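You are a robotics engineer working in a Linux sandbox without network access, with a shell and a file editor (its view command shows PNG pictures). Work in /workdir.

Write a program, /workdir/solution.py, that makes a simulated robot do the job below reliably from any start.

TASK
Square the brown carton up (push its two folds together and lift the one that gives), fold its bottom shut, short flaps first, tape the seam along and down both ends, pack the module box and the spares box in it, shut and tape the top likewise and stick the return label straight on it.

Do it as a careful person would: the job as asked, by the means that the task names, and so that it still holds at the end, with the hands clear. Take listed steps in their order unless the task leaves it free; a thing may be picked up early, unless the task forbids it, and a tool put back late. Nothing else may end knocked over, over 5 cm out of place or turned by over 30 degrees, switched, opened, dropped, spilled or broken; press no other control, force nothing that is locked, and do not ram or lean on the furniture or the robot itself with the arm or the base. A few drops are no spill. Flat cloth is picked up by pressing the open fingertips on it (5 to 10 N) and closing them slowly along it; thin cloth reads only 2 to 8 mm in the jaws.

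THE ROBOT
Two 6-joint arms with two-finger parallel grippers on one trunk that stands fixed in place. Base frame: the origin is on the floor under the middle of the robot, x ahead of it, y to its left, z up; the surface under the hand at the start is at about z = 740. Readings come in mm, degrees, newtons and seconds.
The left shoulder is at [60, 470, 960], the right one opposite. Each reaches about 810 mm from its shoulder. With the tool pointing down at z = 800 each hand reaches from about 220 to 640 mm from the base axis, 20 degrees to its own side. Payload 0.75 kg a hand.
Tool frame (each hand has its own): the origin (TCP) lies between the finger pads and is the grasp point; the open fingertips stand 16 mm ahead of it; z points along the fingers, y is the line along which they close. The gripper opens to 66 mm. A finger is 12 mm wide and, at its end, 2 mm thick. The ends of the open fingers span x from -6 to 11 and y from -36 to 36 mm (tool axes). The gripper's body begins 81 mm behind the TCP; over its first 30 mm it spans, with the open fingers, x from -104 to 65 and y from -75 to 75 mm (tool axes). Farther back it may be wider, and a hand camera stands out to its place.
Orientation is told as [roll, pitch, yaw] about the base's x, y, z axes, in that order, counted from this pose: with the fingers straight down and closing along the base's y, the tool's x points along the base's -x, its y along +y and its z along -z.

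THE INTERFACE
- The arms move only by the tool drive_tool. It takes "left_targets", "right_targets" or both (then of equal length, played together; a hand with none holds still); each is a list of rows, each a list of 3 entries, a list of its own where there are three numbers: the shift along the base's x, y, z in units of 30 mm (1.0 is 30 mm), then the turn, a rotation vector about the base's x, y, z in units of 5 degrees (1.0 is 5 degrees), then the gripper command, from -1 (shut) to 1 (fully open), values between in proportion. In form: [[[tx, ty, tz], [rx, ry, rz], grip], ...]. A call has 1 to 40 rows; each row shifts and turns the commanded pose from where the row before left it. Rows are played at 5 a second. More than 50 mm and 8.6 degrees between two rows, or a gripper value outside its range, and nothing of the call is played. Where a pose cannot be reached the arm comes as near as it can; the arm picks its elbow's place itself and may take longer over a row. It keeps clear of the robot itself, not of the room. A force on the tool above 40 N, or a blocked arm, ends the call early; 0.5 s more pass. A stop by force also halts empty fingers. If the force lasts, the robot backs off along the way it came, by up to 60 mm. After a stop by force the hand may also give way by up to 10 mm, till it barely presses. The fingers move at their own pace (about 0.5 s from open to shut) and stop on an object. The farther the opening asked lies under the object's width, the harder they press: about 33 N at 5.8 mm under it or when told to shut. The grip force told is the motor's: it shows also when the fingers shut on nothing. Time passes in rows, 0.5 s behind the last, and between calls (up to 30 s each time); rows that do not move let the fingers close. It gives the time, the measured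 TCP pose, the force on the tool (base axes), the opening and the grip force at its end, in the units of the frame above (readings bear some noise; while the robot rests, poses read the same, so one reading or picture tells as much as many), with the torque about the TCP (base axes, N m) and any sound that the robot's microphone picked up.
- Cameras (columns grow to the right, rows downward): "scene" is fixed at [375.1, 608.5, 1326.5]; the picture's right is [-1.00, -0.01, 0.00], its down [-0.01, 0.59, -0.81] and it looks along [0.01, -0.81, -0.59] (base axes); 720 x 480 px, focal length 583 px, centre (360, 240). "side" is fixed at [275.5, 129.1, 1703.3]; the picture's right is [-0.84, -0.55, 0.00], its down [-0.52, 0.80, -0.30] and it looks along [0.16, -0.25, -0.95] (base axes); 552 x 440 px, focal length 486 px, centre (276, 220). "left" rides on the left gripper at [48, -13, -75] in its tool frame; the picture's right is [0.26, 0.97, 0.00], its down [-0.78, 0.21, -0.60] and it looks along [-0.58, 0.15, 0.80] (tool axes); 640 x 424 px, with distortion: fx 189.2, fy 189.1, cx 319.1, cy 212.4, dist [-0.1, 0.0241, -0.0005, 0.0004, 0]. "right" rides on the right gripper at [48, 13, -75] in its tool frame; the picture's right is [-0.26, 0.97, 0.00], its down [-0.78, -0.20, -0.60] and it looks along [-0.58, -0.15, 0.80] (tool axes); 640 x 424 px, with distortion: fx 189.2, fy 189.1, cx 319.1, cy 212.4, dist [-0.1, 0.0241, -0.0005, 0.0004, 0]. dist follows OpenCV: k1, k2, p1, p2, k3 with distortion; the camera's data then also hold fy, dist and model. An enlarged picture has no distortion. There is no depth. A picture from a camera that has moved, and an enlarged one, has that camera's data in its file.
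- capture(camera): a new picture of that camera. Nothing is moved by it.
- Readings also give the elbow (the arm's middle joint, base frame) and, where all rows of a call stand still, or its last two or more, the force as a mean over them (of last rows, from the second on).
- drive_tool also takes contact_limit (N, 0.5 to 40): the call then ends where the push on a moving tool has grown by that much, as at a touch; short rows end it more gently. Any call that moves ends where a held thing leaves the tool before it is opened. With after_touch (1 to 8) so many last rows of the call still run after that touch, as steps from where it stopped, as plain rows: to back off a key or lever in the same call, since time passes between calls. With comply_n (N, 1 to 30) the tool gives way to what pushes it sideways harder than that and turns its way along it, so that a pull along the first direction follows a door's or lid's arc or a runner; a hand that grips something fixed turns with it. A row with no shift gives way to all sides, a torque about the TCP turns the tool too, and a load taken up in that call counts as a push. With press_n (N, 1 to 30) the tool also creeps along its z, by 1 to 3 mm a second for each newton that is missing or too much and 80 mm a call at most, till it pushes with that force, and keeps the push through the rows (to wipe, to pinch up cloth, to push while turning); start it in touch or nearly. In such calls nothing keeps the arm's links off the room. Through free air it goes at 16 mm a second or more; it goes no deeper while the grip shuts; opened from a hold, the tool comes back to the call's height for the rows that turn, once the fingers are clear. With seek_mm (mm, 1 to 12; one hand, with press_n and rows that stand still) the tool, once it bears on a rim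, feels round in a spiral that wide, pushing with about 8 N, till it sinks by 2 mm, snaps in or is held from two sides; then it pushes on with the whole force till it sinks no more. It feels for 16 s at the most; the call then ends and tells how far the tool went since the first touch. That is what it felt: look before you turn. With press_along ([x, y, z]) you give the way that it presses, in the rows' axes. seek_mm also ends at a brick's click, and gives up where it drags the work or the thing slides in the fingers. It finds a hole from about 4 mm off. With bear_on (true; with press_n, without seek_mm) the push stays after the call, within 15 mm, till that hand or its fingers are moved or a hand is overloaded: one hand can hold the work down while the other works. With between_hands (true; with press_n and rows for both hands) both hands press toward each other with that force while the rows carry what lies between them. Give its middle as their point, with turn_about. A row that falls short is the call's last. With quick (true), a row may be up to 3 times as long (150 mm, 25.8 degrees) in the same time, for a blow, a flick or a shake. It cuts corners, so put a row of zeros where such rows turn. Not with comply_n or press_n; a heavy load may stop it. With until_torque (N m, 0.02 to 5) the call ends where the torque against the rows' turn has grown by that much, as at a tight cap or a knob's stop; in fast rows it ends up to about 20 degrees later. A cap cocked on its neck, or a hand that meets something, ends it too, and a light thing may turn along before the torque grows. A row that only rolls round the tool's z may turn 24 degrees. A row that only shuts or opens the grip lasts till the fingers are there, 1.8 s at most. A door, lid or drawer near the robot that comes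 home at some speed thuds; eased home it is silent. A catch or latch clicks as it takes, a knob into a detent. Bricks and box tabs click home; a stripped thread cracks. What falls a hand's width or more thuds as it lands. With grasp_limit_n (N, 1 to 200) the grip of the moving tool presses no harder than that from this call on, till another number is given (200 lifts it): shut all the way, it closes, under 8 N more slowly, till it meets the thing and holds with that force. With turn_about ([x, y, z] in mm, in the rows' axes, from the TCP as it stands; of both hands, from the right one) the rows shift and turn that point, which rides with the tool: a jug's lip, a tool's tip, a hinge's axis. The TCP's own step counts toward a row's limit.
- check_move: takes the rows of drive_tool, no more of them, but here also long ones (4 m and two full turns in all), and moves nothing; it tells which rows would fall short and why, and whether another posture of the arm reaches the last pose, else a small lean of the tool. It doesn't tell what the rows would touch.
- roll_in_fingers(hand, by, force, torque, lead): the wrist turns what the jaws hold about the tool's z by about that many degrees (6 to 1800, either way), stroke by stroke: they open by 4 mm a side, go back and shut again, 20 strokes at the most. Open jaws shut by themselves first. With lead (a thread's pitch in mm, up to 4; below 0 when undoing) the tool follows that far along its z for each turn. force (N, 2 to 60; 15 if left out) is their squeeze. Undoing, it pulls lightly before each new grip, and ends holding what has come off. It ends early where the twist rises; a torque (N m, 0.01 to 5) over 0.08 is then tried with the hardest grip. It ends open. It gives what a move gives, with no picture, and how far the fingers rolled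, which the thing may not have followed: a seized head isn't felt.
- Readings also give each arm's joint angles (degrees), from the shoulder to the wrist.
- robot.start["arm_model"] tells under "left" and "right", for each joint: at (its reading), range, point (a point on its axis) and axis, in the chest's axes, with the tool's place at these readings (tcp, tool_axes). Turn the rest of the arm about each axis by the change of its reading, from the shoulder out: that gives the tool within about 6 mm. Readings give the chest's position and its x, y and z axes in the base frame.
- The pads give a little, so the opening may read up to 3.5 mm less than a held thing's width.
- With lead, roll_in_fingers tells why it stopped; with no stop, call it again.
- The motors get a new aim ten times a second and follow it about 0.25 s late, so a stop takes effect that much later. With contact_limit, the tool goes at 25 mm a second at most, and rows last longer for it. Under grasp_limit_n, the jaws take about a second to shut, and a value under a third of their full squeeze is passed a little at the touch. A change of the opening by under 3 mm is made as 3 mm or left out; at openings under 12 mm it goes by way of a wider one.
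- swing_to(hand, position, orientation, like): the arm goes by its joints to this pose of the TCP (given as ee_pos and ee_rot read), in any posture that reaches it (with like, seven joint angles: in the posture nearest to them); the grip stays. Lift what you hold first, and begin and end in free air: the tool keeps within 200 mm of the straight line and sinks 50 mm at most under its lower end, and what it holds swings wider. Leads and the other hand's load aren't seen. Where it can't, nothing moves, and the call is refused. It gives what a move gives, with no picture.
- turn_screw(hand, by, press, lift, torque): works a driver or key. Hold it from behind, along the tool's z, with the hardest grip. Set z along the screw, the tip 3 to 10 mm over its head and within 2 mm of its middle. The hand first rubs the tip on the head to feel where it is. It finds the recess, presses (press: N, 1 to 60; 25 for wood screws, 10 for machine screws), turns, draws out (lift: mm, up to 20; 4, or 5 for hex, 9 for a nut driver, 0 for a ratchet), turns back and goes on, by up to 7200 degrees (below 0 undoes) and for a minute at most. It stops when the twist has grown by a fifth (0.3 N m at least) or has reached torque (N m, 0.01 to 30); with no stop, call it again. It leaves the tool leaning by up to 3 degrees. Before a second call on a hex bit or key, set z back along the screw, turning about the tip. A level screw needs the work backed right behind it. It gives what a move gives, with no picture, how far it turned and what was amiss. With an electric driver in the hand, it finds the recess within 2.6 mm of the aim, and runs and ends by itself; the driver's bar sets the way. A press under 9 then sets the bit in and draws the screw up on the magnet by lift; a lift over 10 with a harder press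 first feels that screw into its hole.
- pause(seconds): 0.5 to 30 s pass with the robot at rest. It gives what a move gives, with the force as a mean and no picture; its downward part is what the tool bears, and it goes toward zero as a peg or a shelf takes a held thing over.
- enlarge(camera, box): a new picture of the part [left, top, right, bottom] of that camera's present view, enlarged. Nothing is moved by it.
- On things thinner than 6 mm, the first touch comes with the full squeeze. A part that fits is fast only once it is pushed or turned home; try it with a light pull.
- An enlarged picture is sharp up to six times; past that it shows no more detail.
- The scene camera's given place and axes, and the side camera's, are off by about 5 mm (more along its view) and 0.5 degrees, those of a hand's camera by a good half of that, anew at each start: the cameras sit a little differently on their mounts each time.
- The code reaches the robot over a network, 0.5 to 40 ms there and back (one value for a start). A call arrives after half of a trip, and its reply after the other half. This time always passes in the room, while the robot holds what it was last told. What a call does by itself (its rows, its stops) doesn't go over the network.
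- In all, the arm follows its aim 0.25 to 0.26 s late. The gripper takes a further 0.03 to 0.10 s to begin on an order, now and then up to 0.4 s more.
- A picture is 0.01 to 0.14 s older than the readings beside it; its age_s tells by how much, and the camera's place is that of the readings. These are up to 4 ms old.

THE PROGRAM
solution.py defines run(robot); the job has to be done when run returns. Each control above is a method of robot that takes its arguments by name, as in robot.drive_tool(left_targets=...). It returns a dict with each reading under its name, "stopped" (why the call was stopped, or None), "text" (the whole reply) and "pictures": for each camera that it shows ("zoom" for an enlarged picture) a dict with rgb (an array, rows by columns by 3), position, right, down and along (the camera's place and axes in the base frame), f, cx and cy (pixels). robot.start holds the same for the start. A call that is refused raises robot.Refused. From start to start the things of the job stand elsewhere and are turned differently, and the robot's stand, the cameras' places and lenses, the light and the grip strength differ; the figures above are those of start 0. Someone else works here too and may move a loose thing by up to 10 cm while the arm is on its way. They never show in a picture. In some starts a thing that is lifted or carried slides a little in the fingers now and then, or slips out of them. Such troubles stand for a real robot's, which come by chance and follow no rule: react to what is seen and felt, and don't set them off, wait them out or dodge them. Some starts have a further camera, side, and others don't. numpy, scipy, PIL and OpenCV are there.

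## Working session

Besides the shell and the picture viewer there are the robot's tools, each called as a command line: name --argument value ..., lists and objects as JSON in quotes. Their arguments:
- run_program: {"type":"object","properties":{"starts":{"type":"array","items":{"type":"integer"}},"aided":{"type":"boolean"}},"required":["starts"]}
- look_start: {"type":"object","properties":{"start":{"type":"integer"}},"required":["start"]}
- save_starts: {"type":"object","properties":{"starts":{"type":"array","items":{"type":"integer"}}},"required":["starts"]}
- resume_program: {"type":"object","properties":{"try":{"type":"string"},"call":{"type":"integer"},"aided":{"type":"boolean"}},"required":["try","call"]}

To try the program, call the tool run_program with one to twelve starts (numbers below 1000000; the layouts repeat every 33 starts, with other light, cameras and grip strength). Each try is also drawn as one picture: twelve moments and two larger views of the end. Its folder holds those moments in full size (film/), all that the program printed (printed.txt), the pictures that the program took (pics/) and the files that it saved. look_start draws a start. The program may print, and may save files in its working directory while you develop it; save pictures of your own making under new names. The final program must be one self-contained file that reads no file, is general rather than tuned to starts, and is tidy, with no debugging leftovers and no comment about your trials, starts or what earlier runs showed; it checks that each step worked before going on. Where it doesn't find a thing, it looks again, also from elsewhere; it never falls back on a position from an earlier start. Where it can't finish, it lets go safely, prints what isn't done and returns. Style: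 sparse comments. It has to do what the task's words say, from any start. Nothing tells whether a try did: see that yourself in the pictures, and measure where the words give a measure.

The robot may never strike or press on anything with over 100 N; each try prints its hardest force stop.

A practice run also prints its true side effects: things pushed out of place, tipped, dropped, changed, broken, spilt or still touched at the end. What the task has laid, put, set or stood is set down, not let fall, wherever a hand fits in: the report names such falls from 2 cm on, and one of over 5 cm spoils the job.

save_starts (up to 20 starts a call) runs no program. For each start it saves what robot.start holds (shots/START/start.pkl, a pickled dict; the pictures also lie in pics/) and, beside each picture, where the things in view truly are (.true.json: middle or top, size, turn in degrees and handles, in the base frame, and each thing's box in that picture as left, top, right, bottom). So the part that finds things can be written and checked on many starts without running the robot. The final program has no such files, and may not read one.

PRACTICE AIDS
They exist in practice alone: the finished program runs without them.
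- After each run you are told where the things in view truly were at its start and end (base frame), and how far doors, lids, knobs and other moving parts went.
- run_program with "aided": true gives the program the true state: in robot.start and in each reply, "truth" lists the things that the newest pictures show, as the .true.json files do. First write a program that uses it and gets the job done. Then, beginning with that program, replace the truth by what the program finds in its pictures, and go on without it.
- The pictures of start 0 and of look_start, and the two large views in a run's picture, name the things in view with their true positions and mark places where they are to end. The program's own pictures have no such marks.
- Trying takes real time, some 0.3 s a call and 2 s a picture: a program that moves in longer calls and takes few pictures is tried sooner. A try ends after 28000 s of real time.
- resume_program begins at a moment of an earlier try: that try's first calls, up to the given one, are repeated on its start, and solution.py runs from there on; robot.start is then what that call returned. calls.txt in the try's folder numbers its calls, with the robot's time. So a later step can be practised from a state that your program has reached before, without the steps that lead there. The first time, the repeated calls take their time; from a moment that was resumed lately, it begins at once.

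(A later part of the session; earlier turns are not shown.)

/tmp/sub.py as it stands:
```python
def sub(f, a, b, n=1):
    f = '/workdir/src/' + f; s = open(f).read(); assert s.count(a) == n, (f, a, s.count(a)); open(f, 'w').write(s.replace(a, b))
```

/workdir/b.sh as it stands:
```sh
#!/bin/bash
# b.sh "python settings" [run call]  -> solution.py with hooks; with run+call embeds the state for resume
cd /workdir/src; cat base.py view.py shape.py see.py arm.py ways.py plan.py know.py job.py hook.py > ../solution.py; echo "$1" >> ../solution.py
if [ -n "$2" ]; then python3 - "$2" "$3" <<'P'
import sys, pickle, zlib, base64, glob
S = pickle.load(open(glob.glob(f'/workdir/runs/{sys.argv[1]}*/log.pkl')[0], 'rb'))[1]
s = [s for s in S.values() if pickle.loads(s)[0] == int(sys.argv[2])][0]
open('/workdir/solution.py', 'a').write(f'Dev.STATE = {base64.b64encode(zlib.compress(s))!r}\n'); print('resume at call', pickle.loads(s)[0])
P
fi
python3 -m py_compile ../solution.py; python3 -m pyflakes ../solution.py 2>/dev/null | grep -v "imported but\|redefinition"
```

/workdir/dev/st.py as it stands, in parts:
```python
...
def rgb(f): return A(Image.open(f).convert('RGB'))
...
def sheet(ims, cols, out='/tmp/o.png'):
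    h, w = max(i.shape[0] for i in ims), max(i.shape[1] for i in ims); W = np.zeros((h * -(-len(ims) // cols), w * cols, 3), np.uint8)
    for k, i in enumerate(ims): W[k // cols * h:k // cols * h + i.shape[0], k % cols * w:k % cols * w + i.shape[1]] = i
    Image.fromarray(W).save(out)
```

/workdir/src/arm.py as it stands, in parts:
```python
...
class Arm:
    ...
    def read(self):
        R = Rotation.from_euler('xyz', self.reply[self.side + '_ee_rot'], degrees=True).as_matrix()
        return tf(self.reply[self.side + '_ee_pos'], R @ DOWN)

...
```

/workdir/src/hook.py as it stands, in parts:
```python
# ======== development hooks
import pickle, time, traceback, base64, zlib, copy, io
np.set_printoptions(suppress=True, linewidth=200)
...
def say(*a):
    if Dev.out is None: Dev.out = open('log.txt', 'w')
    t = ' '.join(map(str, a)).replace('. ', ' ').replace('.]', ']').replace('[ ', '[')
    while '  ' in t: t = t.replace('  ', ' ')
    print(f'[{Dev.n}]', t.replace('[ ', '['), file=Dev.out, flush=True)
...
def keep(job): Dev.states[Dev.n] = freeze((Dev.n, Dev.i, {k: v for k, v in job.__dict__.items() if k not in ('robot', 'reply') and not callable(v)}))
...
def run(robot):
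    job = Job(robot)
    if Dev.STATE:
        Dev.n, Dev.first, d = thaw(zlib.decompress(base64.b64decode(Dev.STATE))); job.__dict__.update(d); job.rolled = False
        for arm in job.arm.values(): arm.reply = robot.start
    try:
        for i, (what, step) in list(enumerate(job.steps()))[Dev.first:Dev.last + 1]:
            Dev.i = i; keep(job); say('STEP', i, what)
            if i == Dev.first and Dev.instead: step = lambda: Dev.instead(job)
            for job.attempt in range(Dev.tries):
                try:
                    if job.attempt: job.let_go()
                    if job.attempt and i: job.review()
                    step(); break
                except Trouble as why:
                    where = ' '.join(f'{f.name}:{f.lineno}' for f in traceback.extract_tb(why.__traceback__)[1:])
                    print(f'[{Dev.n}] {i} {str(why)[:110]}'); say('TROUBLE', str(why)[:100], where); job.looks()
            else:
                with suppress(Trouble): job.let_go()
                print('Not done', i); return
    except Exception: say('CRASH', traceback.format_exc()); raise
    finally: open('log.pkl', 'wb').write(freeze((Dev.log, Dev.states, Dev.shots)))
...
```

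```bash
cd /workdir; cat src/shape.py src/ways.py
```

```text
# ---------------------------------------------------------------- shapes

CUBE = A([[x, y, z] for x in (-1, 1) for y in (-1, 1) for z in (-1, 1)], float)[
    [[0, 1, 3, 2], [4, 6, 7, 5], [0, 4, 5, 1], [2, 3, 7, 6], [0, 2, 6, 4], [1, 5, 7, 3]]]
TINTED = colours(*COLOURS[:7])
SURFACES = {'card': (colours('card', 'tape'), TINTED - colours('card', 'tape')),
            'pink': (colours('pink'), TINTED - colours('pink')),
            'green': (colours('green'), TINTED - colours('green')),
            'blue': (colours('blue'), TINTED - colours('blue', 'pale')),
            'tape': (colours('tape'), TINTED - colours('tape')),
            'dark': (colours('dark'), colours('bench')),
            'white': (colours('white', 'grey'), colours('dark', 'bench', 'card', 'tape')),
            'other': (colours(), colours())}
INSIDE, OUTSIDE = A(list(SURFACES.values())).transpose(1, 0, 2)


def block(centre, size): return CUBE * A(size) / 2 + centre


def drum(centre, radius, z0, z1, n=20):
    a = np.arange(n + 1) * 360 / n
    low, high = (np.column_stack([centre[0] + radius * cd(a), centre[1] + radius * sd(a), 0 * a + z]) for z in (z0, z1))
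    return A([[low[i], low[i + 1], high[i + 1], high[i]] for i in range(n)] +
             [[[*centre[:2], z1], *high[i:i + 3]] for i in range(0, n, 2)])


def rims(faces, gap):
    """Points along the edges of these faces."""
    ends = zip(faces.reshape(-1, 3), np.roll(faces, -1, 1).reshape(-1, 3))
    return np.vstack([np.linspace(a, b, int(norm(b - a) / gap) + 1, endpoint=False) for a, b in ends])


def cloud(faces, gap): return np.unique(rims(faces, gap).round(), axis=0)


def circle(centre, radius):
    a = np.arange(0, 360, 18)
    return np.column_stack([cd(a), sd(a)]) * radius + centre


def border(centre, size):
    corners = A([[-1, -1], [1, -1], [1, 1], [-1, 1], [-1, -1]]) * A(size) / 2 + centre
    return np.vstack([np.linspace(a, b, int(norm(b - a) * 16 / sum(size)) + 2, endpoint=False) for a, b in zip(corners, corners[1:])])


class Thing:
    """A thing on the bench at `x` (x, y, yaw). `parts` are its faces, `stencil` is how it looks from above."""

    def __init__(self, name, period, parts, stencil=(), level=17.0):
        self.name, self.period, self.parts, self.stencil, self.level = name, period, parts, stencil, level
        self.x, self.sigma = None, A([15.0, 15, 8])
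        self.kinds = np.concatenate([[list(SURFACES).index(kind)] * len(faces) for kind, faces in parts])
        self.local = np.concatenate([faces for _, faces in parts])

    def pose(self, x=None): return place(self.x if x is None else x)
    def faces(self, x): return at(self.pose(x), self.local)


def box(name, colour, size, x=None):
    size = A(size, float)
    thing = Thing(name, 180, [(colour, block([0, 0, size[2] / 2], size))],
                  [(colours(colour), border(0, size[:2] - 3)), (colours(colour, 'white', 'grey'), border(0, size[:2] - 30)),
                   (SURFACES[colour][1], border(0, size[:2] + 40))], size[2] * 0.7)
    thing.colour, thing.size, thing.x = colour, size, x
    return thing


def on_its_side(thing): return thing.size[2] > thing.size[1]


def postures(thing):
    """The box lying flat, and standing on a long side."""
    low, wide, long = sorted(thing.size)
    return [box(thing.name, thing.colour, size, thing.x) for size in ((long, wide, low), (long, low, wide))]


ROLLER, ROLL, HANDLE = A([141.5, -51, 0]), A([35, 9, 0]), A([-89.5, -17.5, 0])


def tape_gun():
    mid = A([0, 0, 29])
    strip = block(mid, [105, 1, 48]) @ rz(-42).T + [112, -3, 0]
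    plate = A([[[-45, -30, 2], [135, -58, 2], [60, 30, 2], [-45, 12, 2]]], float)
    return Thing('tape gun', 360,
                 [('blue', block(HANDLE + mid, [128, 19.5, 30])), ('tape', drum(ROLL, 53.8, 5, 53)), ('blue', drum(ROLL, 37, 52, 53.5)),
                  ('other', drum(ROLLER, 12.5, 5, 53, 8)), ('other', strip), ('other', plate)],
                 [(colours('tape'), circle(ROLL[:2], 47)), (colours('blue'), circle(ROLL[:2], 22)),
                  (colours('blue'), border(HANDLE[:2], (110, 6))), (SURFACES['blue'][1], border(HANDLE[:2] - [15, 0], (135, 60)))], 45.0)


def swivels(x):
    """The gun's place, and the same turned about its roll, which looks alike from all sides."""
    return [np.r_[at(place(x), ROLL - rz(a) @ ROLL)[:2], x[2] + a] for a in (0, 18, -18, 36, -36)]


def label_feeder():
    return Thing('label feeder', 360, [('dark', block([0, 37, 37], [118, 108, 74])), ('white', block([0, 0, 75], [64.5, 101, 0.4]))],
                 [(colours('white', 'grey'), border(0, (52, 88))), (colours('dark'), border([0, 44], (96, 76))[10:]),
                  (TINTED, border([0, 20], (165, 185)))], 75.0)


def held_label():
    """It droops from the fingertips, which are at its origin."""
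    y, z = A([-15.5, 18, 51, 84]), [0, 0, -6.1, -13.5]
    P = np.stack([np.column_stack([0 * y + x, y, z]) for x in (-32.5, 32.5)], 1)
    return Thing('label', 180, [('white', np.concatenate([P[:-1], P[1:, ::-1]], 1))])


def stuck_label(high, x):
    label = Thing('label', 180, [('white', block([0, 0, high], [64.5, 101, 0.4]))],
                  [(colours('white', 'grey'), border(0, (52, 88))), (TINTED, border(0, (76, 112)))], high)
    label.x = A(x)
    return label


def flat_carton(x=None):
    carton = Thing('carton', 180, [('card', block([69.5, 0, 6], [335, 238, 8]))],
                   [(colours('card'), border([70, 0], (315, 218))), (SURFACES['card'][1], border([70, 0], (360, 262)))], 10.0)
    carton.x, carton.state = x, 'flat'
    return carton


class Tube(Thing):
    """The opened carton. Behind its place, `x` has the angle of its walls, then how far the flaps at its
    free end are folded in: those at -y, +x, +y and -x."""

    def __init__(self, state, x, square=90.0, flaps=(0, 0, 0, 0), taped=False):
        self.name, self.state, self.taped, self.period = 'carton', state, taped, 180
        self.x = A([*x[:3], square, *flaps], float)
        self.sigma = A([15, 15, 8, 0 if state == 'upright' or taped else 6] + [0 if state == 'lying' or taped else 10] * 4, float)
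        self.kinds = np.zeros(72, int)
        size = A([207, 240 if state == 'lying' else 147])
        self.stencil, self.level = [(SURFACES['card'][0], border(0, size - 20)), (SURFACES['card'][1], border(0, size + 50))], 10.0

    def middle(self, x=None):
        x = self.x if x is None else x
        if self.state == 'lying':
            return place(x) @ tf([70 * cd(x[3]), 0, 3.5 + 70 * sd(x[3])], rx(90))
        return up(place(x), 120 if self.state == 'inverted' else 51.5)

    def rim(self, x=None): return up(self.middle(x), 48)

    def face(self, yaw):
        """Of the two equal ways to name the carton's sides, take the one nearer to that yaw."""
        if abs(wrap(self.x[2] - yaw)) > 90:
            self.x[4:] = np.roll(self.x[4:], 2)
        self.x[2] = yaw + wrap(self.x[2] - yaw, 180)

    def faces(self, x):
        corners = A([[u * 100 + v * 70 * cd(x[3]), v * 70 * sd(x[3]), 0] for u, v in ((-1, -1), (1, -1), (1, 1), (-1, 1))])
        out, M = [], self.middle(x)
        for i, (p, q) in enumerate(zip(corners, np.roll(corners, -1, 0))):
            u, length, high = unit(q - p), norm(q - p), 44.5 if i % 2 else 48
            wall = M @ tf((p + q) / 2 + 1.75 * np.cross(u, EZ), np.column_stack([u, np.cross(EZ, u), EZ]))
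            out.append(at(wall, block(0, [length + 2, 3.5, 2 * high])))
            for s, a in ((1, x[4 + i]), (-1, 90 if self.state == 'upright' else 0)):
                out.append(at(wall @ tf([0, 0, s * high], rx(-s * a)), block([0, 0, s * (119 - high) / 2], [length - 4, 3.5, 119 - high])))
        return np.concatenate(out)


def variants(carton):
    """The states that the carton may have got into."""
    x, state = carton.x[:3], carton.state
    if state in ('flat', 'lying'):
        return [flat_carton(x), *(Tube('lying', x, a) for a in (20, 50, 85)), Tube('inverted', x, 85)]
    if carton.taped:
        return [Tube('upright', x)] if state == 'inverted' else []
    return [Tube(state, x, 88, flaps * 2) for flaps in ((-25, 0), (0, 50), (55, 85), (90, 90))] + [
        Tube(state, x, 88, (a, 85, 70 - a, 85)) for a in (10, 60)] + [Tube(state, x, 60)] * (state == 'inverted')


class Held(Thing):
    """A thing that rides with the tool; `x` is how it has slid in the fingers."""

    def __init__(self, thing, hand, in_hand, pitch):
        super().__init__(thing.name, thing.period, thing.parts)
        self.hand, self.in_hand, self.x, self.sigma = hand, in_hand, A([0, 0, 0, 0, pitch, 0.0]), A([5, 1, 5, 1, 6, 1.0])

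    def pose(self, x=None): return nudge(self.hand, self.x if x is None else x) @ self.in_hand


BODY = cloud(np.vstack([block([0, 0, -94], [36, 146, 32]), block([47.5, 0, -87.5], [35, 60, 45]),
                        block([-61, 0, -117.5], [86, 48, 45]), block([0, 0, -170], [60, 60, 120])]), 20)


def hand_cloud(way, opening=0.0):
    fingers = [[x, s * (opening / 2 + 2 + 0.445 * min(d, 70)), 16 - d] for d in range(0, 90, 14) for s in (-1, 1) for x in (-4 - d / 7, 9 + d / 10)]
    return np.vstack([at(T, np.vstack([BODY, fingers])) for T in dense(way, 25, 12)])


OUTLINE = hand_cloud([np.eye(4)], 66)


def arm_cloud(h, Q, outline=OUTLINE):
    """Points on the whole arm at each of these joint angles."""
    out = []
    for T, P, _ in (chain(h, q) for q in Q):
        links = np.vstack([np.linspace(P[0], P[2], 7), np.linspace(P[2], P[3], 7)])
        out += [at(T, outline), (links[:, None] + 40 * np.vstack([np.eye(3), -np.eye(3)])).reshape(-1, 3)]
    return np.vstack(out)


def swept(h, way, outline=OUTLINE):
    Q = [q for q in (ik(h, T) for T in dense(way, 40, 15)) if q is not None]
    if not Q:
        raise Trouble(f'the {h} arm cannot get there')
    return arm_cloud(h, Q, outline)


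def gap(P, Q): return min(cKDTree(P).query(Q, distance_upper_bound=100)[0].min(), 100)

# ---------------------------------------------------------------- the ways of the hands

def bearing(h, p): return np.degrees(np.arctan2(*(A(p)[:2] - SHOULDER[h][:2])[::-1]))
def spare(ways): return min(ease(h, way)[0] for h, way in ways.items())


def easiest(h, ways, enough=12, room=None, avoid=None):
    """The first way with enough to spare in the joints, and to the room and the points to avoid; or else the best."""
    best = -999, None
    for way in ways:
        score = ease(h, way)[0]
        if room and score > best[0]:
            score = min(score, room(hand_cloud(way)).min() - 5)
        if avoid is not None and score > max(best[0], 0):
            score = min(score, gap(avoid, swept(h, way)) / 4)
        best = max(best, (score, way), key=lambda pair: pair[0])
        if best[0] > enough:
            break
    return best[1]


def dragging(C0, C1, room, high=0):
    """Two fingertips press the carton flat and slide it from C0 to C1. They turn with it, or swivel where room is short."""
    shares, ways = np.linspace(0, 1, 7), {}
    path = [blend(C0, C1, s) for s in shares]

    def way(h, p, aside, tilt, roll=0, swivel=turn_between(C0, C1)[2]):
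        head = bearing(h, at(path[3], p)) + aside
        poses = [tool(at(C, p), head + (s - 0.5) * swivel, tilt, roll) for C, s in zip(path, shares)]
        return [up(poses[0], 70 + high), *poses, up(poses[-1], 60 + high)]

    for h, points in (('left', ([-45, -20, 12], [-45, 35, 12], [-82, -95, 11])), ('right', ([175, 0, 13], [175, 70, 12]))):
        ways[h] = easiest(h, (way(h, p, aside, tilt) for p in points for aside in (0, 25, -25) for tilt in (15, 30, 42)), 24, room)
    swivels = (way('left', [-82, y, 11], 5, tilt, 45, swivel) for y in (-70, -35) for tilt in (30, 50) for swivel in (-25, -65))
    ways['left'] = easiest('left', [ways['left'], *swivels], 7, room)
    return ways


OVERBEND = 135  # folded card springs back, so the walls are taken well past square


def at_left_fold(C, x, z, tilt=45): return C @ tool([x, -25, z], 0, tilt, 90)
def at_right_fold(C, x, z, tilt=26): return C @ tool([x, -25, z], 180, tilt, -90)
def right_fold(a): return A([100 + 140 * cd(a), 0, 3.5 + 140 * sd(a)])
def closing(C, a): return C[:3, :3] @ unit([-100, 0, 3.5] - right_fold(a))


def lifting(C, a):
    """The fingertips in the groove of the right fold, with the walls at the angle a."""
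    x, _, z = right_fold(a) + 2 * A([cd(a / 2), 0, sd(a / 2)])
    return at_right_fold(C, x, z, np.interp(a, [0, 40, 80, 120], [26, 50, 50, 35]))


def arc(C, a0, a1): return [lifting(C, a) for a in np.linspace(a0, a1, int(abs(a1 - a0) / 5) + 2)[1:]]


def squaring(C):
    left = (-120, 90), (-110, 0), (-100, 0), (-115, 8), (-125, 40, 40), (-210, 190, 30)
    return {'left': [at_left_fold(C, *p) for p in left],
            'right': [at_right_fold(C, 262, 90), at_right_fold(C, 250, 0), *(lifting(C, a) for a in (0, 40, 80, 120, OVERBEND))]}


def landing(station):
    """Where the tube is stood: at the station, or nearer if its far wall would be out of reach there."""
    far = norm((at(place(station), [0, 72, 0]) - SHOULDER['right'])[:2])
    return station - np.interp(far, [543, 598], [0, 1]) * A([70, 0, 44])


def standing(tube, station):
    """The right hand pinches the upper wall of the lying tube and stands the tube on end; also the tube's poses."""
    M, E, a = tube.middle(), up(place(landing(station)), 120), tube.x[3]
    tipped = M @ tf([0, -73, -120], rx(-8)) @ tf([0, 73, 120])
    path = [up(blend(tipped, E, s), np.interp(s, [0, 0.3, 0.7, 1], [20, 55, 45, 15])) for s in np.linspace(0, 1, 11)] + [E]

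    def pinch(depth, askew=0):
        return tf([70 * cd(a), 70 * sd(a) + 1.75, 120], rx(-askew)) @ tf([0, askew, 16 - depth], DOWN)

    way = [up(M @ pinch(-20, 18), 60), M @ pinch(-12, 18), M @ pinch(50, 18)] + [T @ pinch(88) for T in [tipped, *path, up(E, 105)]]
    return easiest('right', ([T @ tf(R=rz(roll)) for T in way] for roll in (0, 180))), path


def lookouts(h, p):
    """Poses from which that hand's camera sees p, from its own side."""
    return ([eye(p, far, bearing(h, p) + SIGN[h] * aside, tilt)]
            for far in (330, 400, 470) for tilt in (40, 50, 30, 60) for aside in (0, 15, -15, 30, -30))


DIAGONAL = unit([89.4, -59.4, 0])


def fork(M, h, tilt, out=0.0):
    """Open fingers astride one of the two upright edges on the carton's DIAGONAL."""
    head = 45 + 90 * SIGN[h]
    return M @ tool(SIGN[h] * A([103.5, -73.5, 0]) + (33 - out - 6 * abs(cd(tilt))) * rz(head)[:, 0], head, tilt, 180)


def flipping(x0, x1, sense):
    """Both hands turn the carton over about its diagonal, from the place x0 to x1; also the carton's poses."""
    swerve = wrap(x1[2] - x0[2] + 67.2, 180)

    def pose(s, z):
        x = A(x0[:2]) + s * (A(x1[:2]) - x0[:2])
        return tf([*x, BENCH + z], rz(x0[2] + s * swerve) @ rv(sense * 180 * s * DIAGONAL)), 90 - 35 * cd(180 * s)

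    over = [pose(s, np.interp(s, [0, 0.15, 0.7, 1], [167, 220, 220, 160])) for s in np.linspace(0, 1, 19)]
    path = [pose(0, 97), pose(0, 147), *over, pose(1, 90), pose(1, 70)]
    first, last = path[0][0], path[-1][0]
    return {h: [up(fork(first, h, 55, 45), 60), fork(first, h, 55, 35)] + [fork(M, h, tilt) for M, tilt in path]
            + [fork(last, h, 125, 35), up(fork(last, h, 125, 35), 100)] for h in HANDS}, [M for M, _ in path]


def on_flap(U, side, a, x, tilt=0, roll=0, r=45):
    """Fingers astride a long flap that is folded in by a."""
    return U @ tf([0, 71.75 * side, 0], rx(side * a)) @ tool([x, 0, r], 0, tilt, roll)


def creasing(U, a):
    """The left hand pinches its long flap by the end, clear of the other one, and bends it in from the angle a."""
    def way(tilt, end):
        angles = *np.linspace(a, max(a, 42), 7), *np.linspace(max(a, 42), end, 4)[1:]
        poses = [on_flap(U, 1, b, -78, tilt, 0, 39) for b in angles]
        return [up(back(poses[0], 60), 10), *poses]

    return easiest('left', (way(*grip) for grip in ((64, 56), (70, 57), (58, 53), (48, 47))), 8)


def sliding(tube, station, h):
    """That hand takes a long flap, from above or by its end if the flaps lean in, and draws the carton to the station."""
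    U, V = tube.rim(), tube.rim([*station, 90])
    path = [U] + [up(blend(U, V, s), 3) for s in np.linspace(0, 1, 7)] + [V]
    x, tilts = (0, (0, -15, 15, -30, 30)) if max(tube.x[[4, 6]]) < 35 else (78, (-62, -50, -70))
    grips = (on_flap(np.eye(4), side, tube.x[5 + side], SIGN[h] * x, SIGN[h] * tilt, roll)
             for side in (-SIGN[h], SIGN[h]) for tilt in tilts for roll in (0, 180))
    return {h: easiest(h, ([back(U @ G, 60)] + [T @ G for T in path] for G in grips))}


def bending(tube, walls, flaps):
    """Each hand pinches a long flap; they bring the walls and these flaps to the given angles."""
    def way(side, *grip):
        angles = np.linspace(tube.x[[3, 5 + side]], [walls, flaps], 7)
        poses = [on_flap(tube.rim() @ tf(70 * side * A([cd(a), sd(a) - 1, 0])), side, b, *grip) for a, b in angles]
        return [back(poses[0], 60), *poses]

    left = easiest('left', (way(1, x, tilt, 0, 52) for x, tilt in ((-50, 35), (-50, 45), (-40, 25))), 8)
    return {'left': left, 'right': easiest('right', (way(-1, 25, tilt, roll) for tilt in (-15, -30, -22) for roll in (0, 180)), 8)}


def over_flap(a, r):
    """How far inward and up from its crease a fingertip lies on a flap that is folded in by a."""
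    return r * sd(a) - 3.5 * cd(a), r * cd(a) + 3.5 * sd(a)


def short_left(U, a):
    """The fingers are a little open, so that a pad bears on the flap; their backs would slip."""
    i, z = over_flap(a, np.interp(a, [60, 105], [55, 38]))
    return U @ tool([i - 103.75, -32, z - 4], 0, np.interp(a, [0, 90], [36, 48]), 90) @ tf([0, -11, 0])


def short_right(U, a):
    i, z = over_flap(a, 55)
    return U @ tf([68.75 - i, -3, z + 12], axes(-EZ, -EX))


def on_both_short(U): return U @ tf([0, -10, -4], axes(-EZ, -EX))
def on_both_long(U): return U @ tool([-55, 0, 5], 0, 40)


def long_flap(U, h, side, a):
    i, z = over_flap(a, np.interp(a, [20, 90], [57, 45]))
    y = side * (71.75 + np.interp(a, [-30, 0, 30], [18, 7, 2]) - i)
    return U @ (tool([-60, y, z], -30, 45) if h == 'left' else tool([10, y, z], 150, 25, 180))


def carrying(thing, P, Q, high, turn, tilt):
    """Take a box at P from above and set it down at Q."""
    G = tf(R=rz(turn)) @ tool([-15 + 1.3 * tilt, 0, thing.size[2] - 16], 0, tilt)
    return [up(P @ G, 75), up(P @ G, 28), P @ G, up(P @ G, BENCH + high - P[2, 3]), up(Q @ G, BENCH + high - Q[2, 3]), Q @ G]


def tipping(thing, P, side, turn, tilt):
    """Take a box that stands on its side at P, lean it over one edge, and draw the fingers off it."""
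    way, edge = carrying(thing, P, P, 0, turn, tilt)[:3], P @ tf([0, side * thing.size[1] / 2, 0])
    way += [up(edge @ tf(R=rx(-side * a)) @ inv(edge) @ way[2], 3) for a in (15, 30, 45)]
    return way + [back(way[-1], 45)]


def drawing(h, thing, Q, room):
    """The fingertips press on the box's lid and slide it to Q."""
    P = thing.pose()
    tools = (tool([x * thing.size[0], 0, thing.size[2]], head, tilt) for x in (0, -0.25, 0.25) for tilt in (20, 40) for head in range(0, 360, 30))
    return easiest(h, ([back(P @ T, 70), back(P @ T, 15), P @ T, Q @ T, back(Q @ T, 70)] for T in tools), 12, room)


def gun_grip(askew=0, pitch=43, roll=180):
    """At the usual pitch the handle's end bears on the palm, so that the gun cannot swing down."""
    return tf([-44, -17, 26], rz(askew) @ ry(-pitch) @ rz(roll) @ DOWN)


def reaching_gun(G):
    grips = [G @ gun_grip(askew) for askew in (0, 3, -3, 6, -6)]
    return easiest('right', ([up(T, 55) @ tf(R=ry(pitch)), up(T, 28), T] for pitch in (8, 0) for T in grips), 4.5)


def shoving_gun(G0, G1, room):
    """Fingers from above slide the gun from G0 to G1."""
    grips = (gun_grip(0, pitch, roll) for pitch in (0, 8, -8) for roll in (180, 0))
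    return easiest('right', ([up(G0 @ T, 55), up(G0 @ T, 28), G0 @ T, G1 @ T, up(G1 @ T, 60)] for T in grips), 8, room)


def rolling(U, x, z, lean):
    """The gun's pose with its roller at x, z in the plane of the seam."""
    R = rz(180) @ ry(-lean) @ np.column_stack([-EZ, -EX, EY])
    return U @ tf([x, 0, z], R) @ tf(-ROLLER - [0, 0, 29])


def taping(U, grip, lean=-66):
    near = (150, -8, 27), (116, -40, 37), (114, 22, 30), (0, 14, 0)
    far = (-124, 3, -55), (-126, -24, lean), (-116, -48, lean), (-140, -48, lean + 8), (-140, 50, -25)
    return [rolling(U, *p) @ inv(grip) for p in near + far]


def far_lean(U, grip):
    """The gun leans less at the far end where the arm is short of reach."""
    return next((lean for lean in (-66, -63, -60) if ease('right', taping(U, grip, lean)[4:])[0] > 5), -57)


def in_tape_reach(tube):
    """With something to spare, as the carton turns a little while its flaps are folded, and the gun in the fingers."""
    return all(ease('right', taping(tube.rim() @ tf(R=rz(turn)), inv(gun_grip(0, pitch))))[0] > 1
               for turn, pitch in ((-4, 43), (4, 43), (-2, 52), (2, 52)))


def on_label(P, y, z, hold, tilt=68): return P @ tool([0, y, z], 90 + hold[0], tilt, hold[1])
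def over_label(Q, y, z): return Q @ tool([0, y, z], -90, 25)
def label_place(U): return U @ tf([0, -33, 1.75], rz(-90))
def label_grip(hold): return inv(on_label(np.eye(4), 0, 0, hold, 90))


def peeling(P, hold):
    return [on_label(P, y, z, hold) for y, z in ((-100, 60), (-70, 8), (-35, 0), (-36, 12), (-45, 50), (-100, 110))]


def laying(Q, hold):
    """The label's far edge is set down first, and the label is lowered about it."""
    way = [on_label(Q, 50 - 85 * cd(a), 85 * sd(a) + 1, hold, 62 + a / 5) for a in (30, 25, 20, 15, 10, 6)]
    return [up(way[0], 52), *way]


def label_hold(P, Q):
    """How the left hand best takes the label from P to Q: how far askew, and which finger on top."""
    def score(hold):
        (a, flipped), (b, still) = ease('left', peeling(P, hold)), ease('left', laying(Q, hold))
        return min(a, b, 8) + 4 * (flipped == still)

    return max([(askew, roll) for askew in (0, -10, 10, -20, 20) for roll in (90, -90)], key=score)
```

```bash
cd /workdir; cat dev/mc2.py; cat /tmp/end2.py; cat /tmp/sub.py; ls runs/165_start277/film; awk '{printf "%s:%s:%s ", $1,$2,substr($4,1,1)}' runs/165_start277/calls.txt
```

```text
# python3 dev/mc2.py seed n [layouts]: calibration-sized errors in what the survey found; steps run dry with their retries
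import sys
a = sys.argv[1:]; sys.argv = ['x']
exec(open('/workdir/dev/mc.py').read())
from scipy import ndimage as _n
for seed in range(int(a[0]), int(a[0]) + int(a[1])):
    for k in (map(int, a[2:]) if a[2:] else range(33)):
        rng = np.random.default_rng([k, seed]); t0 = time.time()
        j = object.__new__(Job); j.__dict__.update(thaw(open(f'/workdir/dev/mc/{k}_1.pkl', 'rb').read()))
        d = rng.choice([-5, 0, 5], 2); df = d[0] + rng.choice([-5, 0, 5])
        j.unknown = _n.shift(j.unknown, tuple(d // 5), order=0, mode='nearest'); j.front += df
        for t in j.things(): t.x = t.x + np.r_[d + rng.normal(0, 2, 2), rng.normal(0, 1), np.zeros(len(t.x) - 3)]
        j.station = plan_station(j.room(j.carton, *j.boxes), j.front)
        f = io.StringIO(); out = []; res = 'ok'
        with contextlib.redirect_stdout(f):
            for i, (name, step) in list(enumerate(j.steps()))[1:]:
                for j.attempt in range(8):
                    try:
                        if j.attempt: j.let_go(); j.review()
                        step(); break
                    except Trouble as why: out.append(f'{i}:{why}')
                else: res = 'FAIL'; break
        print(k, seed, res, d, df, out[:1], len(out), [l.strip()[:50] for l in f.getvalue().splitlines() if 'gap' in l], flush=True)
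import glob, sys
a = sys.argv[1:]; sys.argv = ['x']
exec(open('/workdir/dev/st.py').read())
ims = []
for d in sorted(glob.glob(f'/workdir/runs/{a[0]}_start*')):
    fs = sorted(glob.glob(d + '/film/*'))
    im = np.ascontiguousarray(cv2.resize(rgb(fs[-1])[:400, 100:640], (378, 280))); cv2.putText(im, d.split('/')[-1], (5, 20), 0, 0.7, (255, 0, 0), 2); ims.append(im)
sheet(ims, 4)
def sub(f, a, b, n=1):
    f = '/workdir/src/' + f; s = open(f).read(); assert s.count(a) == n, (f, a, s.count(a)); open(f, 'w').write(s.replace(a, b))
00_0s.png
01_39s.png
02_93s.png
03_125s.png
04_175s.png
05_265s.png
06_328s.png
07_439s.png
08_485s.png
09_534s.png
10_610s.png
11_699s.png
1:3.8:d 2:3.8:c 3:3.8:c 4:12.0:d 5:12.0:c 6:12.0:c 7:12.0:c 8:20.6:d 9:21.7:d 10:21.7:c 11:21.7:c 12:30.1:d 13:30.1:c 14:30.1:c 15:30.2:c 16:38.8:d 17:38.8:c 18:38.8:c 19:47.4:d 20:52.3:d 21:52.3:c 22:52.3:c 23:60.9:d 24:62.8:d 25:62.8:c 26:62.8:c 27:63.5:d 28:69.9:d 29:70.1:c 30:70.4:c 31:70.7:c 32:73.2:d 33:74.5:d 34:74.7:c 35:74.9:c 36:75.2:c 37:78.2:d 38:80.5:d 39:82.8:d 40:87.1:d 41:87.3:c 42:87.5:c 43:90.1:d 44:91.2:d 45:93.3:d 46:95.0:d 47:96.7:d 48:98.2:d 49:99.2:d 50:107.0:d 51:107.2:c 52:107.5:c 53:107.8:c 54:111.7:d 55:117.8:d 56:124.2:d 57:124.4:c 58:124.7:c 59:124.9:c 60:127.5:d 61:129.0:d 62:130.3:d 63:131.6:d 64:132.7:d 65:136.0:d 66:137.3:d 67:143.0:d 68:143.3:c 69:143.6:c 70:143.9:c 71:158.2:d 72:163.3:d 73:163.4:c 74:163.7:c 75:163.9:c 76:166.4:d 77:168.1:d 78:169.4:d 79:170.7:d 80:171.8:d 81:175.1:d 82:176.4:d 83:182.3:d 84:182.5:c 85:182.8:c 86:183.1:c 87:196.1:d 88:201.9:d 89:202.1:c 90:202.4:c 91:202.6:c 92:205.9:d 93:207.5:d 94:208.6:d 95:209.8:d 96:210.9:d 97:211.2:c 98:211.4:c 99:211.7:c 100:215.1:d 101:216.2:d 102:217.3:d 103:218.4:d 104:219.6:d 105:220.5:d 106:221.6:d 107:222.7:d 108:223.8:d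 109:225.2:d 110:226.7:d 111:227.7:d 112:228.8:d 113:229.9:d 114:231.2:d 115:234.2:d 116:236.4:d 117:240.3:d 118:241.8:d 119:243.3:d 120:245.7:d 121:251.5:d 122:253.0:d 123:255.6:d 124:260.3:d 125:262.2:d 126:265.4:d 127:266.7:d 128:268.1:d 129:274.3:d 130:274.5:c 131:274.8:c 132:275.2:c 133:283.2:d 134:289.5:d 135:289.7:c 136:289.9:c 137:290.2:c 138:292.9:d 139:294.6:d 140:295.6:d 141:296.7:d 142:296.9:c 143:297.1:c 144:297.4:c 145:301.8:d 146:303.7:d 147:309.2:d 148:310.7:d 149:312.4:d 150:314.9:d 151:322.6:d 152:327.7:d 153:327.9:c 154:328.2:c 155:328.5:c 156:332.1:d 157:340.3:d 158:340.5:c 159:340.9:c 160:341.2:c 161:345.2:d 162:345.5:c 163:345.8:c 164:346.1:c 165:349.7:d 166:350.8:d 167:352.1:d 168:355.6:d 169:357.2:d 170:360.5:d 171:360.7:c 172:360.9:c 173:361.2:c 174:370.1:d 175:371.2:d 176:373.1:d 177:374.9:d 178:378.3:d 179:380.6:d 180:382.8:d 181:384.2:d 182:390.6:d 183:390.8:c 184:391.0:c 185:391.3:c 186:394.2:d 187:395.5:d 188:396.8:d 189:398.4:d 190:399.7:d 191:401.0:d 192:402.5:d 193:403.3:d 194:404.9:d 195:405.9:d 196:407.0:d 197:408.1:d 198:415.6:d 199:415.8:c 200:416.0:c 201:416.3:c 202:419.1:d 203:420.2:d 204:421.5:d 205:422.9:d 206:424.4:d 207:425.6:d 208:426.7:d 209:427.9:d 210:429.2:d 211:430.7:d 212:432.2:d 213:439.0:d 214:439.2:c 215:439.5:c 216:439.7:c 217:452.5:d 218:454.4:d 219:459.8:d 220:460.0:c 221:460.2:c 222:460.5:c 223:476.6:d 224:477.9:d 225:479.9:d 226:481.6:d 227:483.5:d 228:485.5:d 229:492.8:d 230:493.0:c 231:493.5:c 232:493.8:c 233:516.6:d 234:517.9:d 235:519.8:d 236:521.6:d 237:523.5:d 238:525.4:d 239:532.7:d 240:532.9:c 241:533.3:c 242:533.6:c 243:547.9:d 244:549.1:d 245:551.0:d 246:552.7:d 247:554.6:d 248:556.5:d 249:563.7:d 250:563.9:c 251:564.2:c 252:564.5:c 253:593.5:d 254:594.5:d 255:596.5:d 256:598.2:d 257:600.1:d 258:602.0:d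 259:609.5:d 260:609.6:c 261:609.9:c 262:610.2:c 263:624.3:d 264:625.4:d 265:627.3:d 266:629.0:d 267:631.0:d 268:632.9:d 269:640.2:d 270:640.4:c 271:640.7:c 272:640.9:c 273:658.2:d 274:659.3:d 275:661.2:d 276:662.9:d 277:664.8:d 278:666.7:d 279:673.9:d 280:674.1:c 281:674.3:c 282:674.6:c 283:690.7:d 284:691.8:d 285:693.7:d 286:695.4:d 287:697.3:d 288:699.2:d 
```

View /workdir/runs/165_start277/film.png

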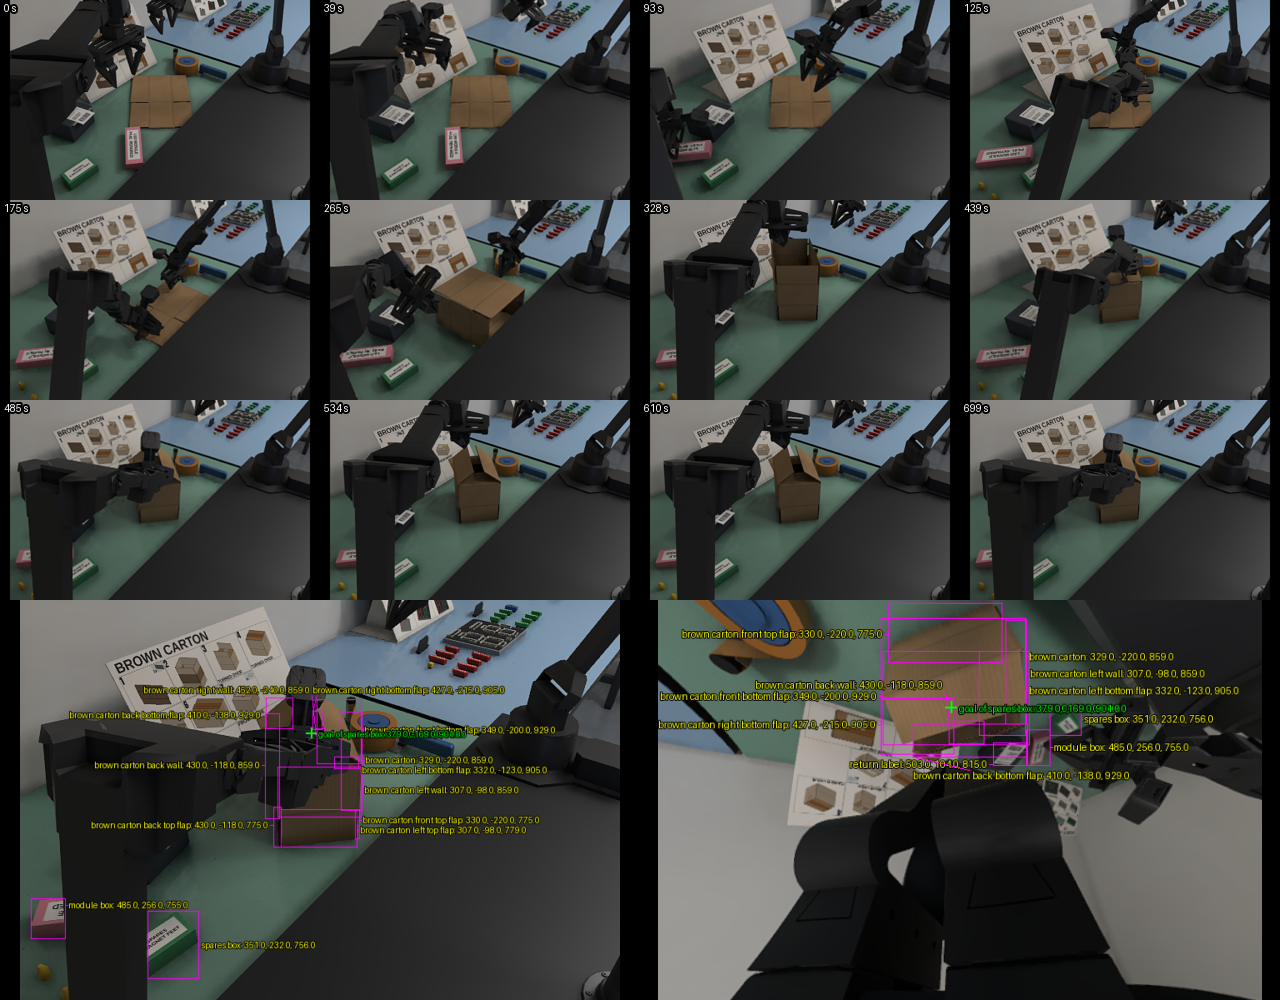

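```bash
cd /workdir; ls runs/165_start277/pics | grep png | sort -n | tail -42 | tr '\n' ' '; python3 - <<'P'
import sys; sys.argv=['x']
exec(open('/workdir/dev/st.py').read())
fs = sorted(glob.glob('/workdir/runs/165_start277/pics/*.png'), key=lambda f: int(f.split('/')[-1].split('_')[0]))
sel = fs[-30:-18]
ims=[]
for f in sel:
    im=np.ascontiguousarray(cv2.resize(rgb(f),(600,400))); cv2.putText(im,f.split('/')[-1],(5,20),0,0.7,(255,0,0),2); ims.append(im)
sheet(ims,3)
P
```

```text
178_left.png 179_right.png 180_scene.png 183_left.png 184_right.png 185_scene.png 187_left.png 188_right.png 189_scene.png 196_left.png 197_right.png 198_scene.png 209_left.png 210_right.png 211_scene.png 226_left.png 227_right.png 228_scene.png 242_left.png 243_right.png 244_scene.png 248_left.png 249_right.png 250_scene.png 259_left.png 260_right.png 261_scene.png 270_left.png 271_right.png 272_scene.png 281_left.png 282_right.png 283_scene.png 292_left.png 293_right.png 294_scene.png 302_left.png 303_right.png 304_scene.png 312_left.png 313_right.png 314_scene.png 
```

View /tmp/o.png

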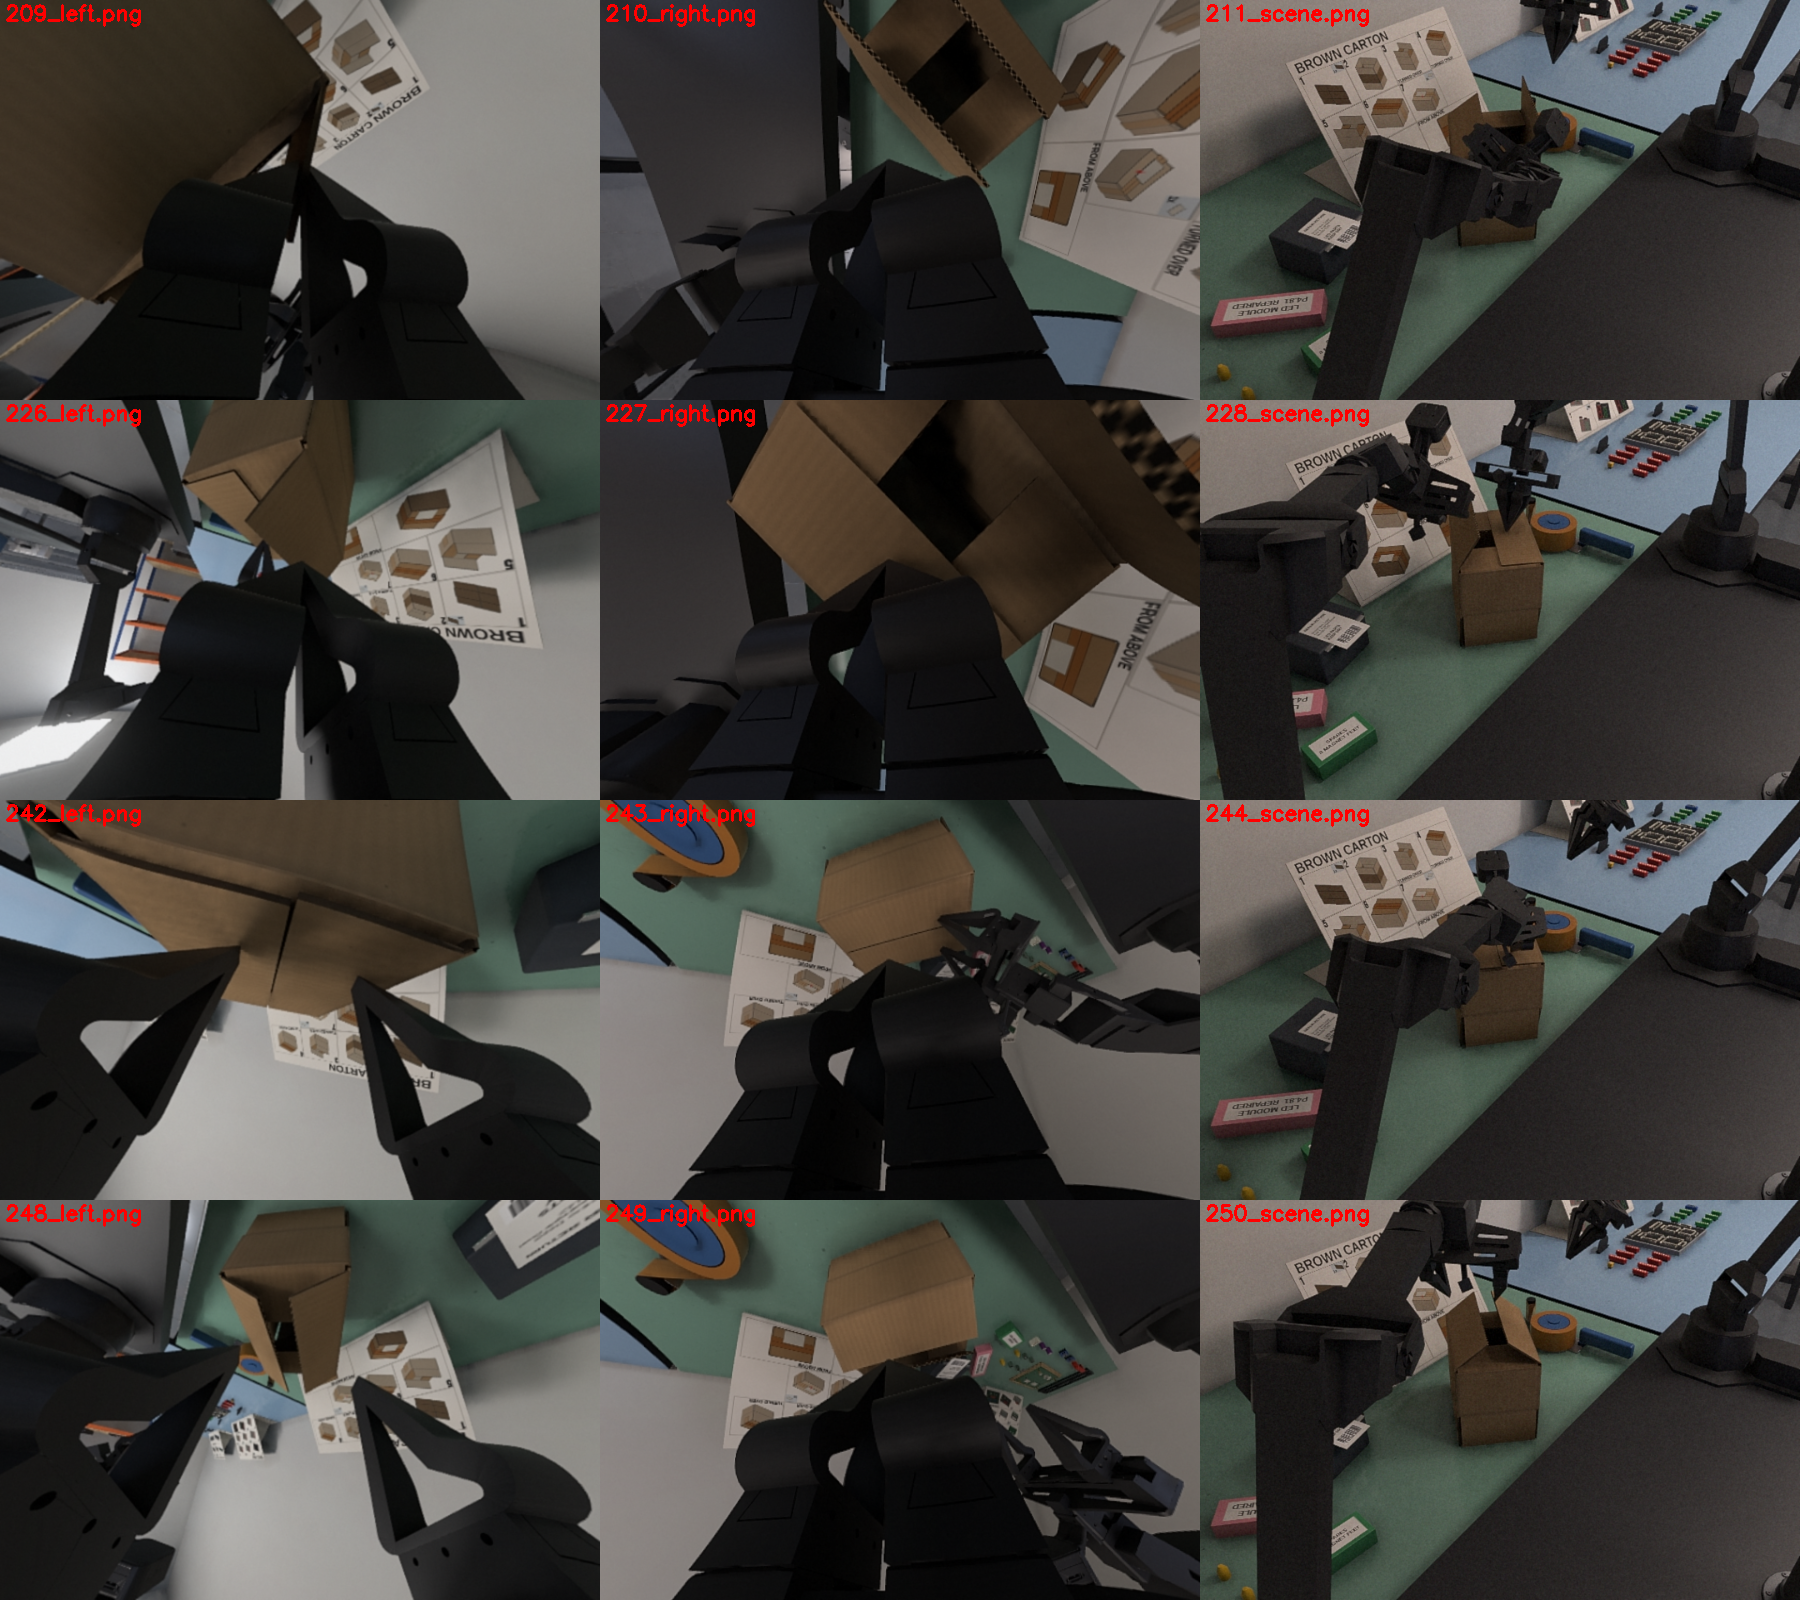

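```bash
cd /workdir/src; PYTHONPATH=/tmp python3 - <<'P'
from sub import sub
sub('hook.py', "Dev.i = i; keep(job); say('STEP', i, what)", "Dev.i = i; keep(job); say('STEP', i, what, 'MB', resource.getrusage(0).ru_maxrss // 1024)")
sub('hook.py', "import pickle, time,", "import resource, pickle, time,")
P
cd ..; ./b.sh "Dev.tries = 3; Dev.last=3"
```

```text
(no output)
```

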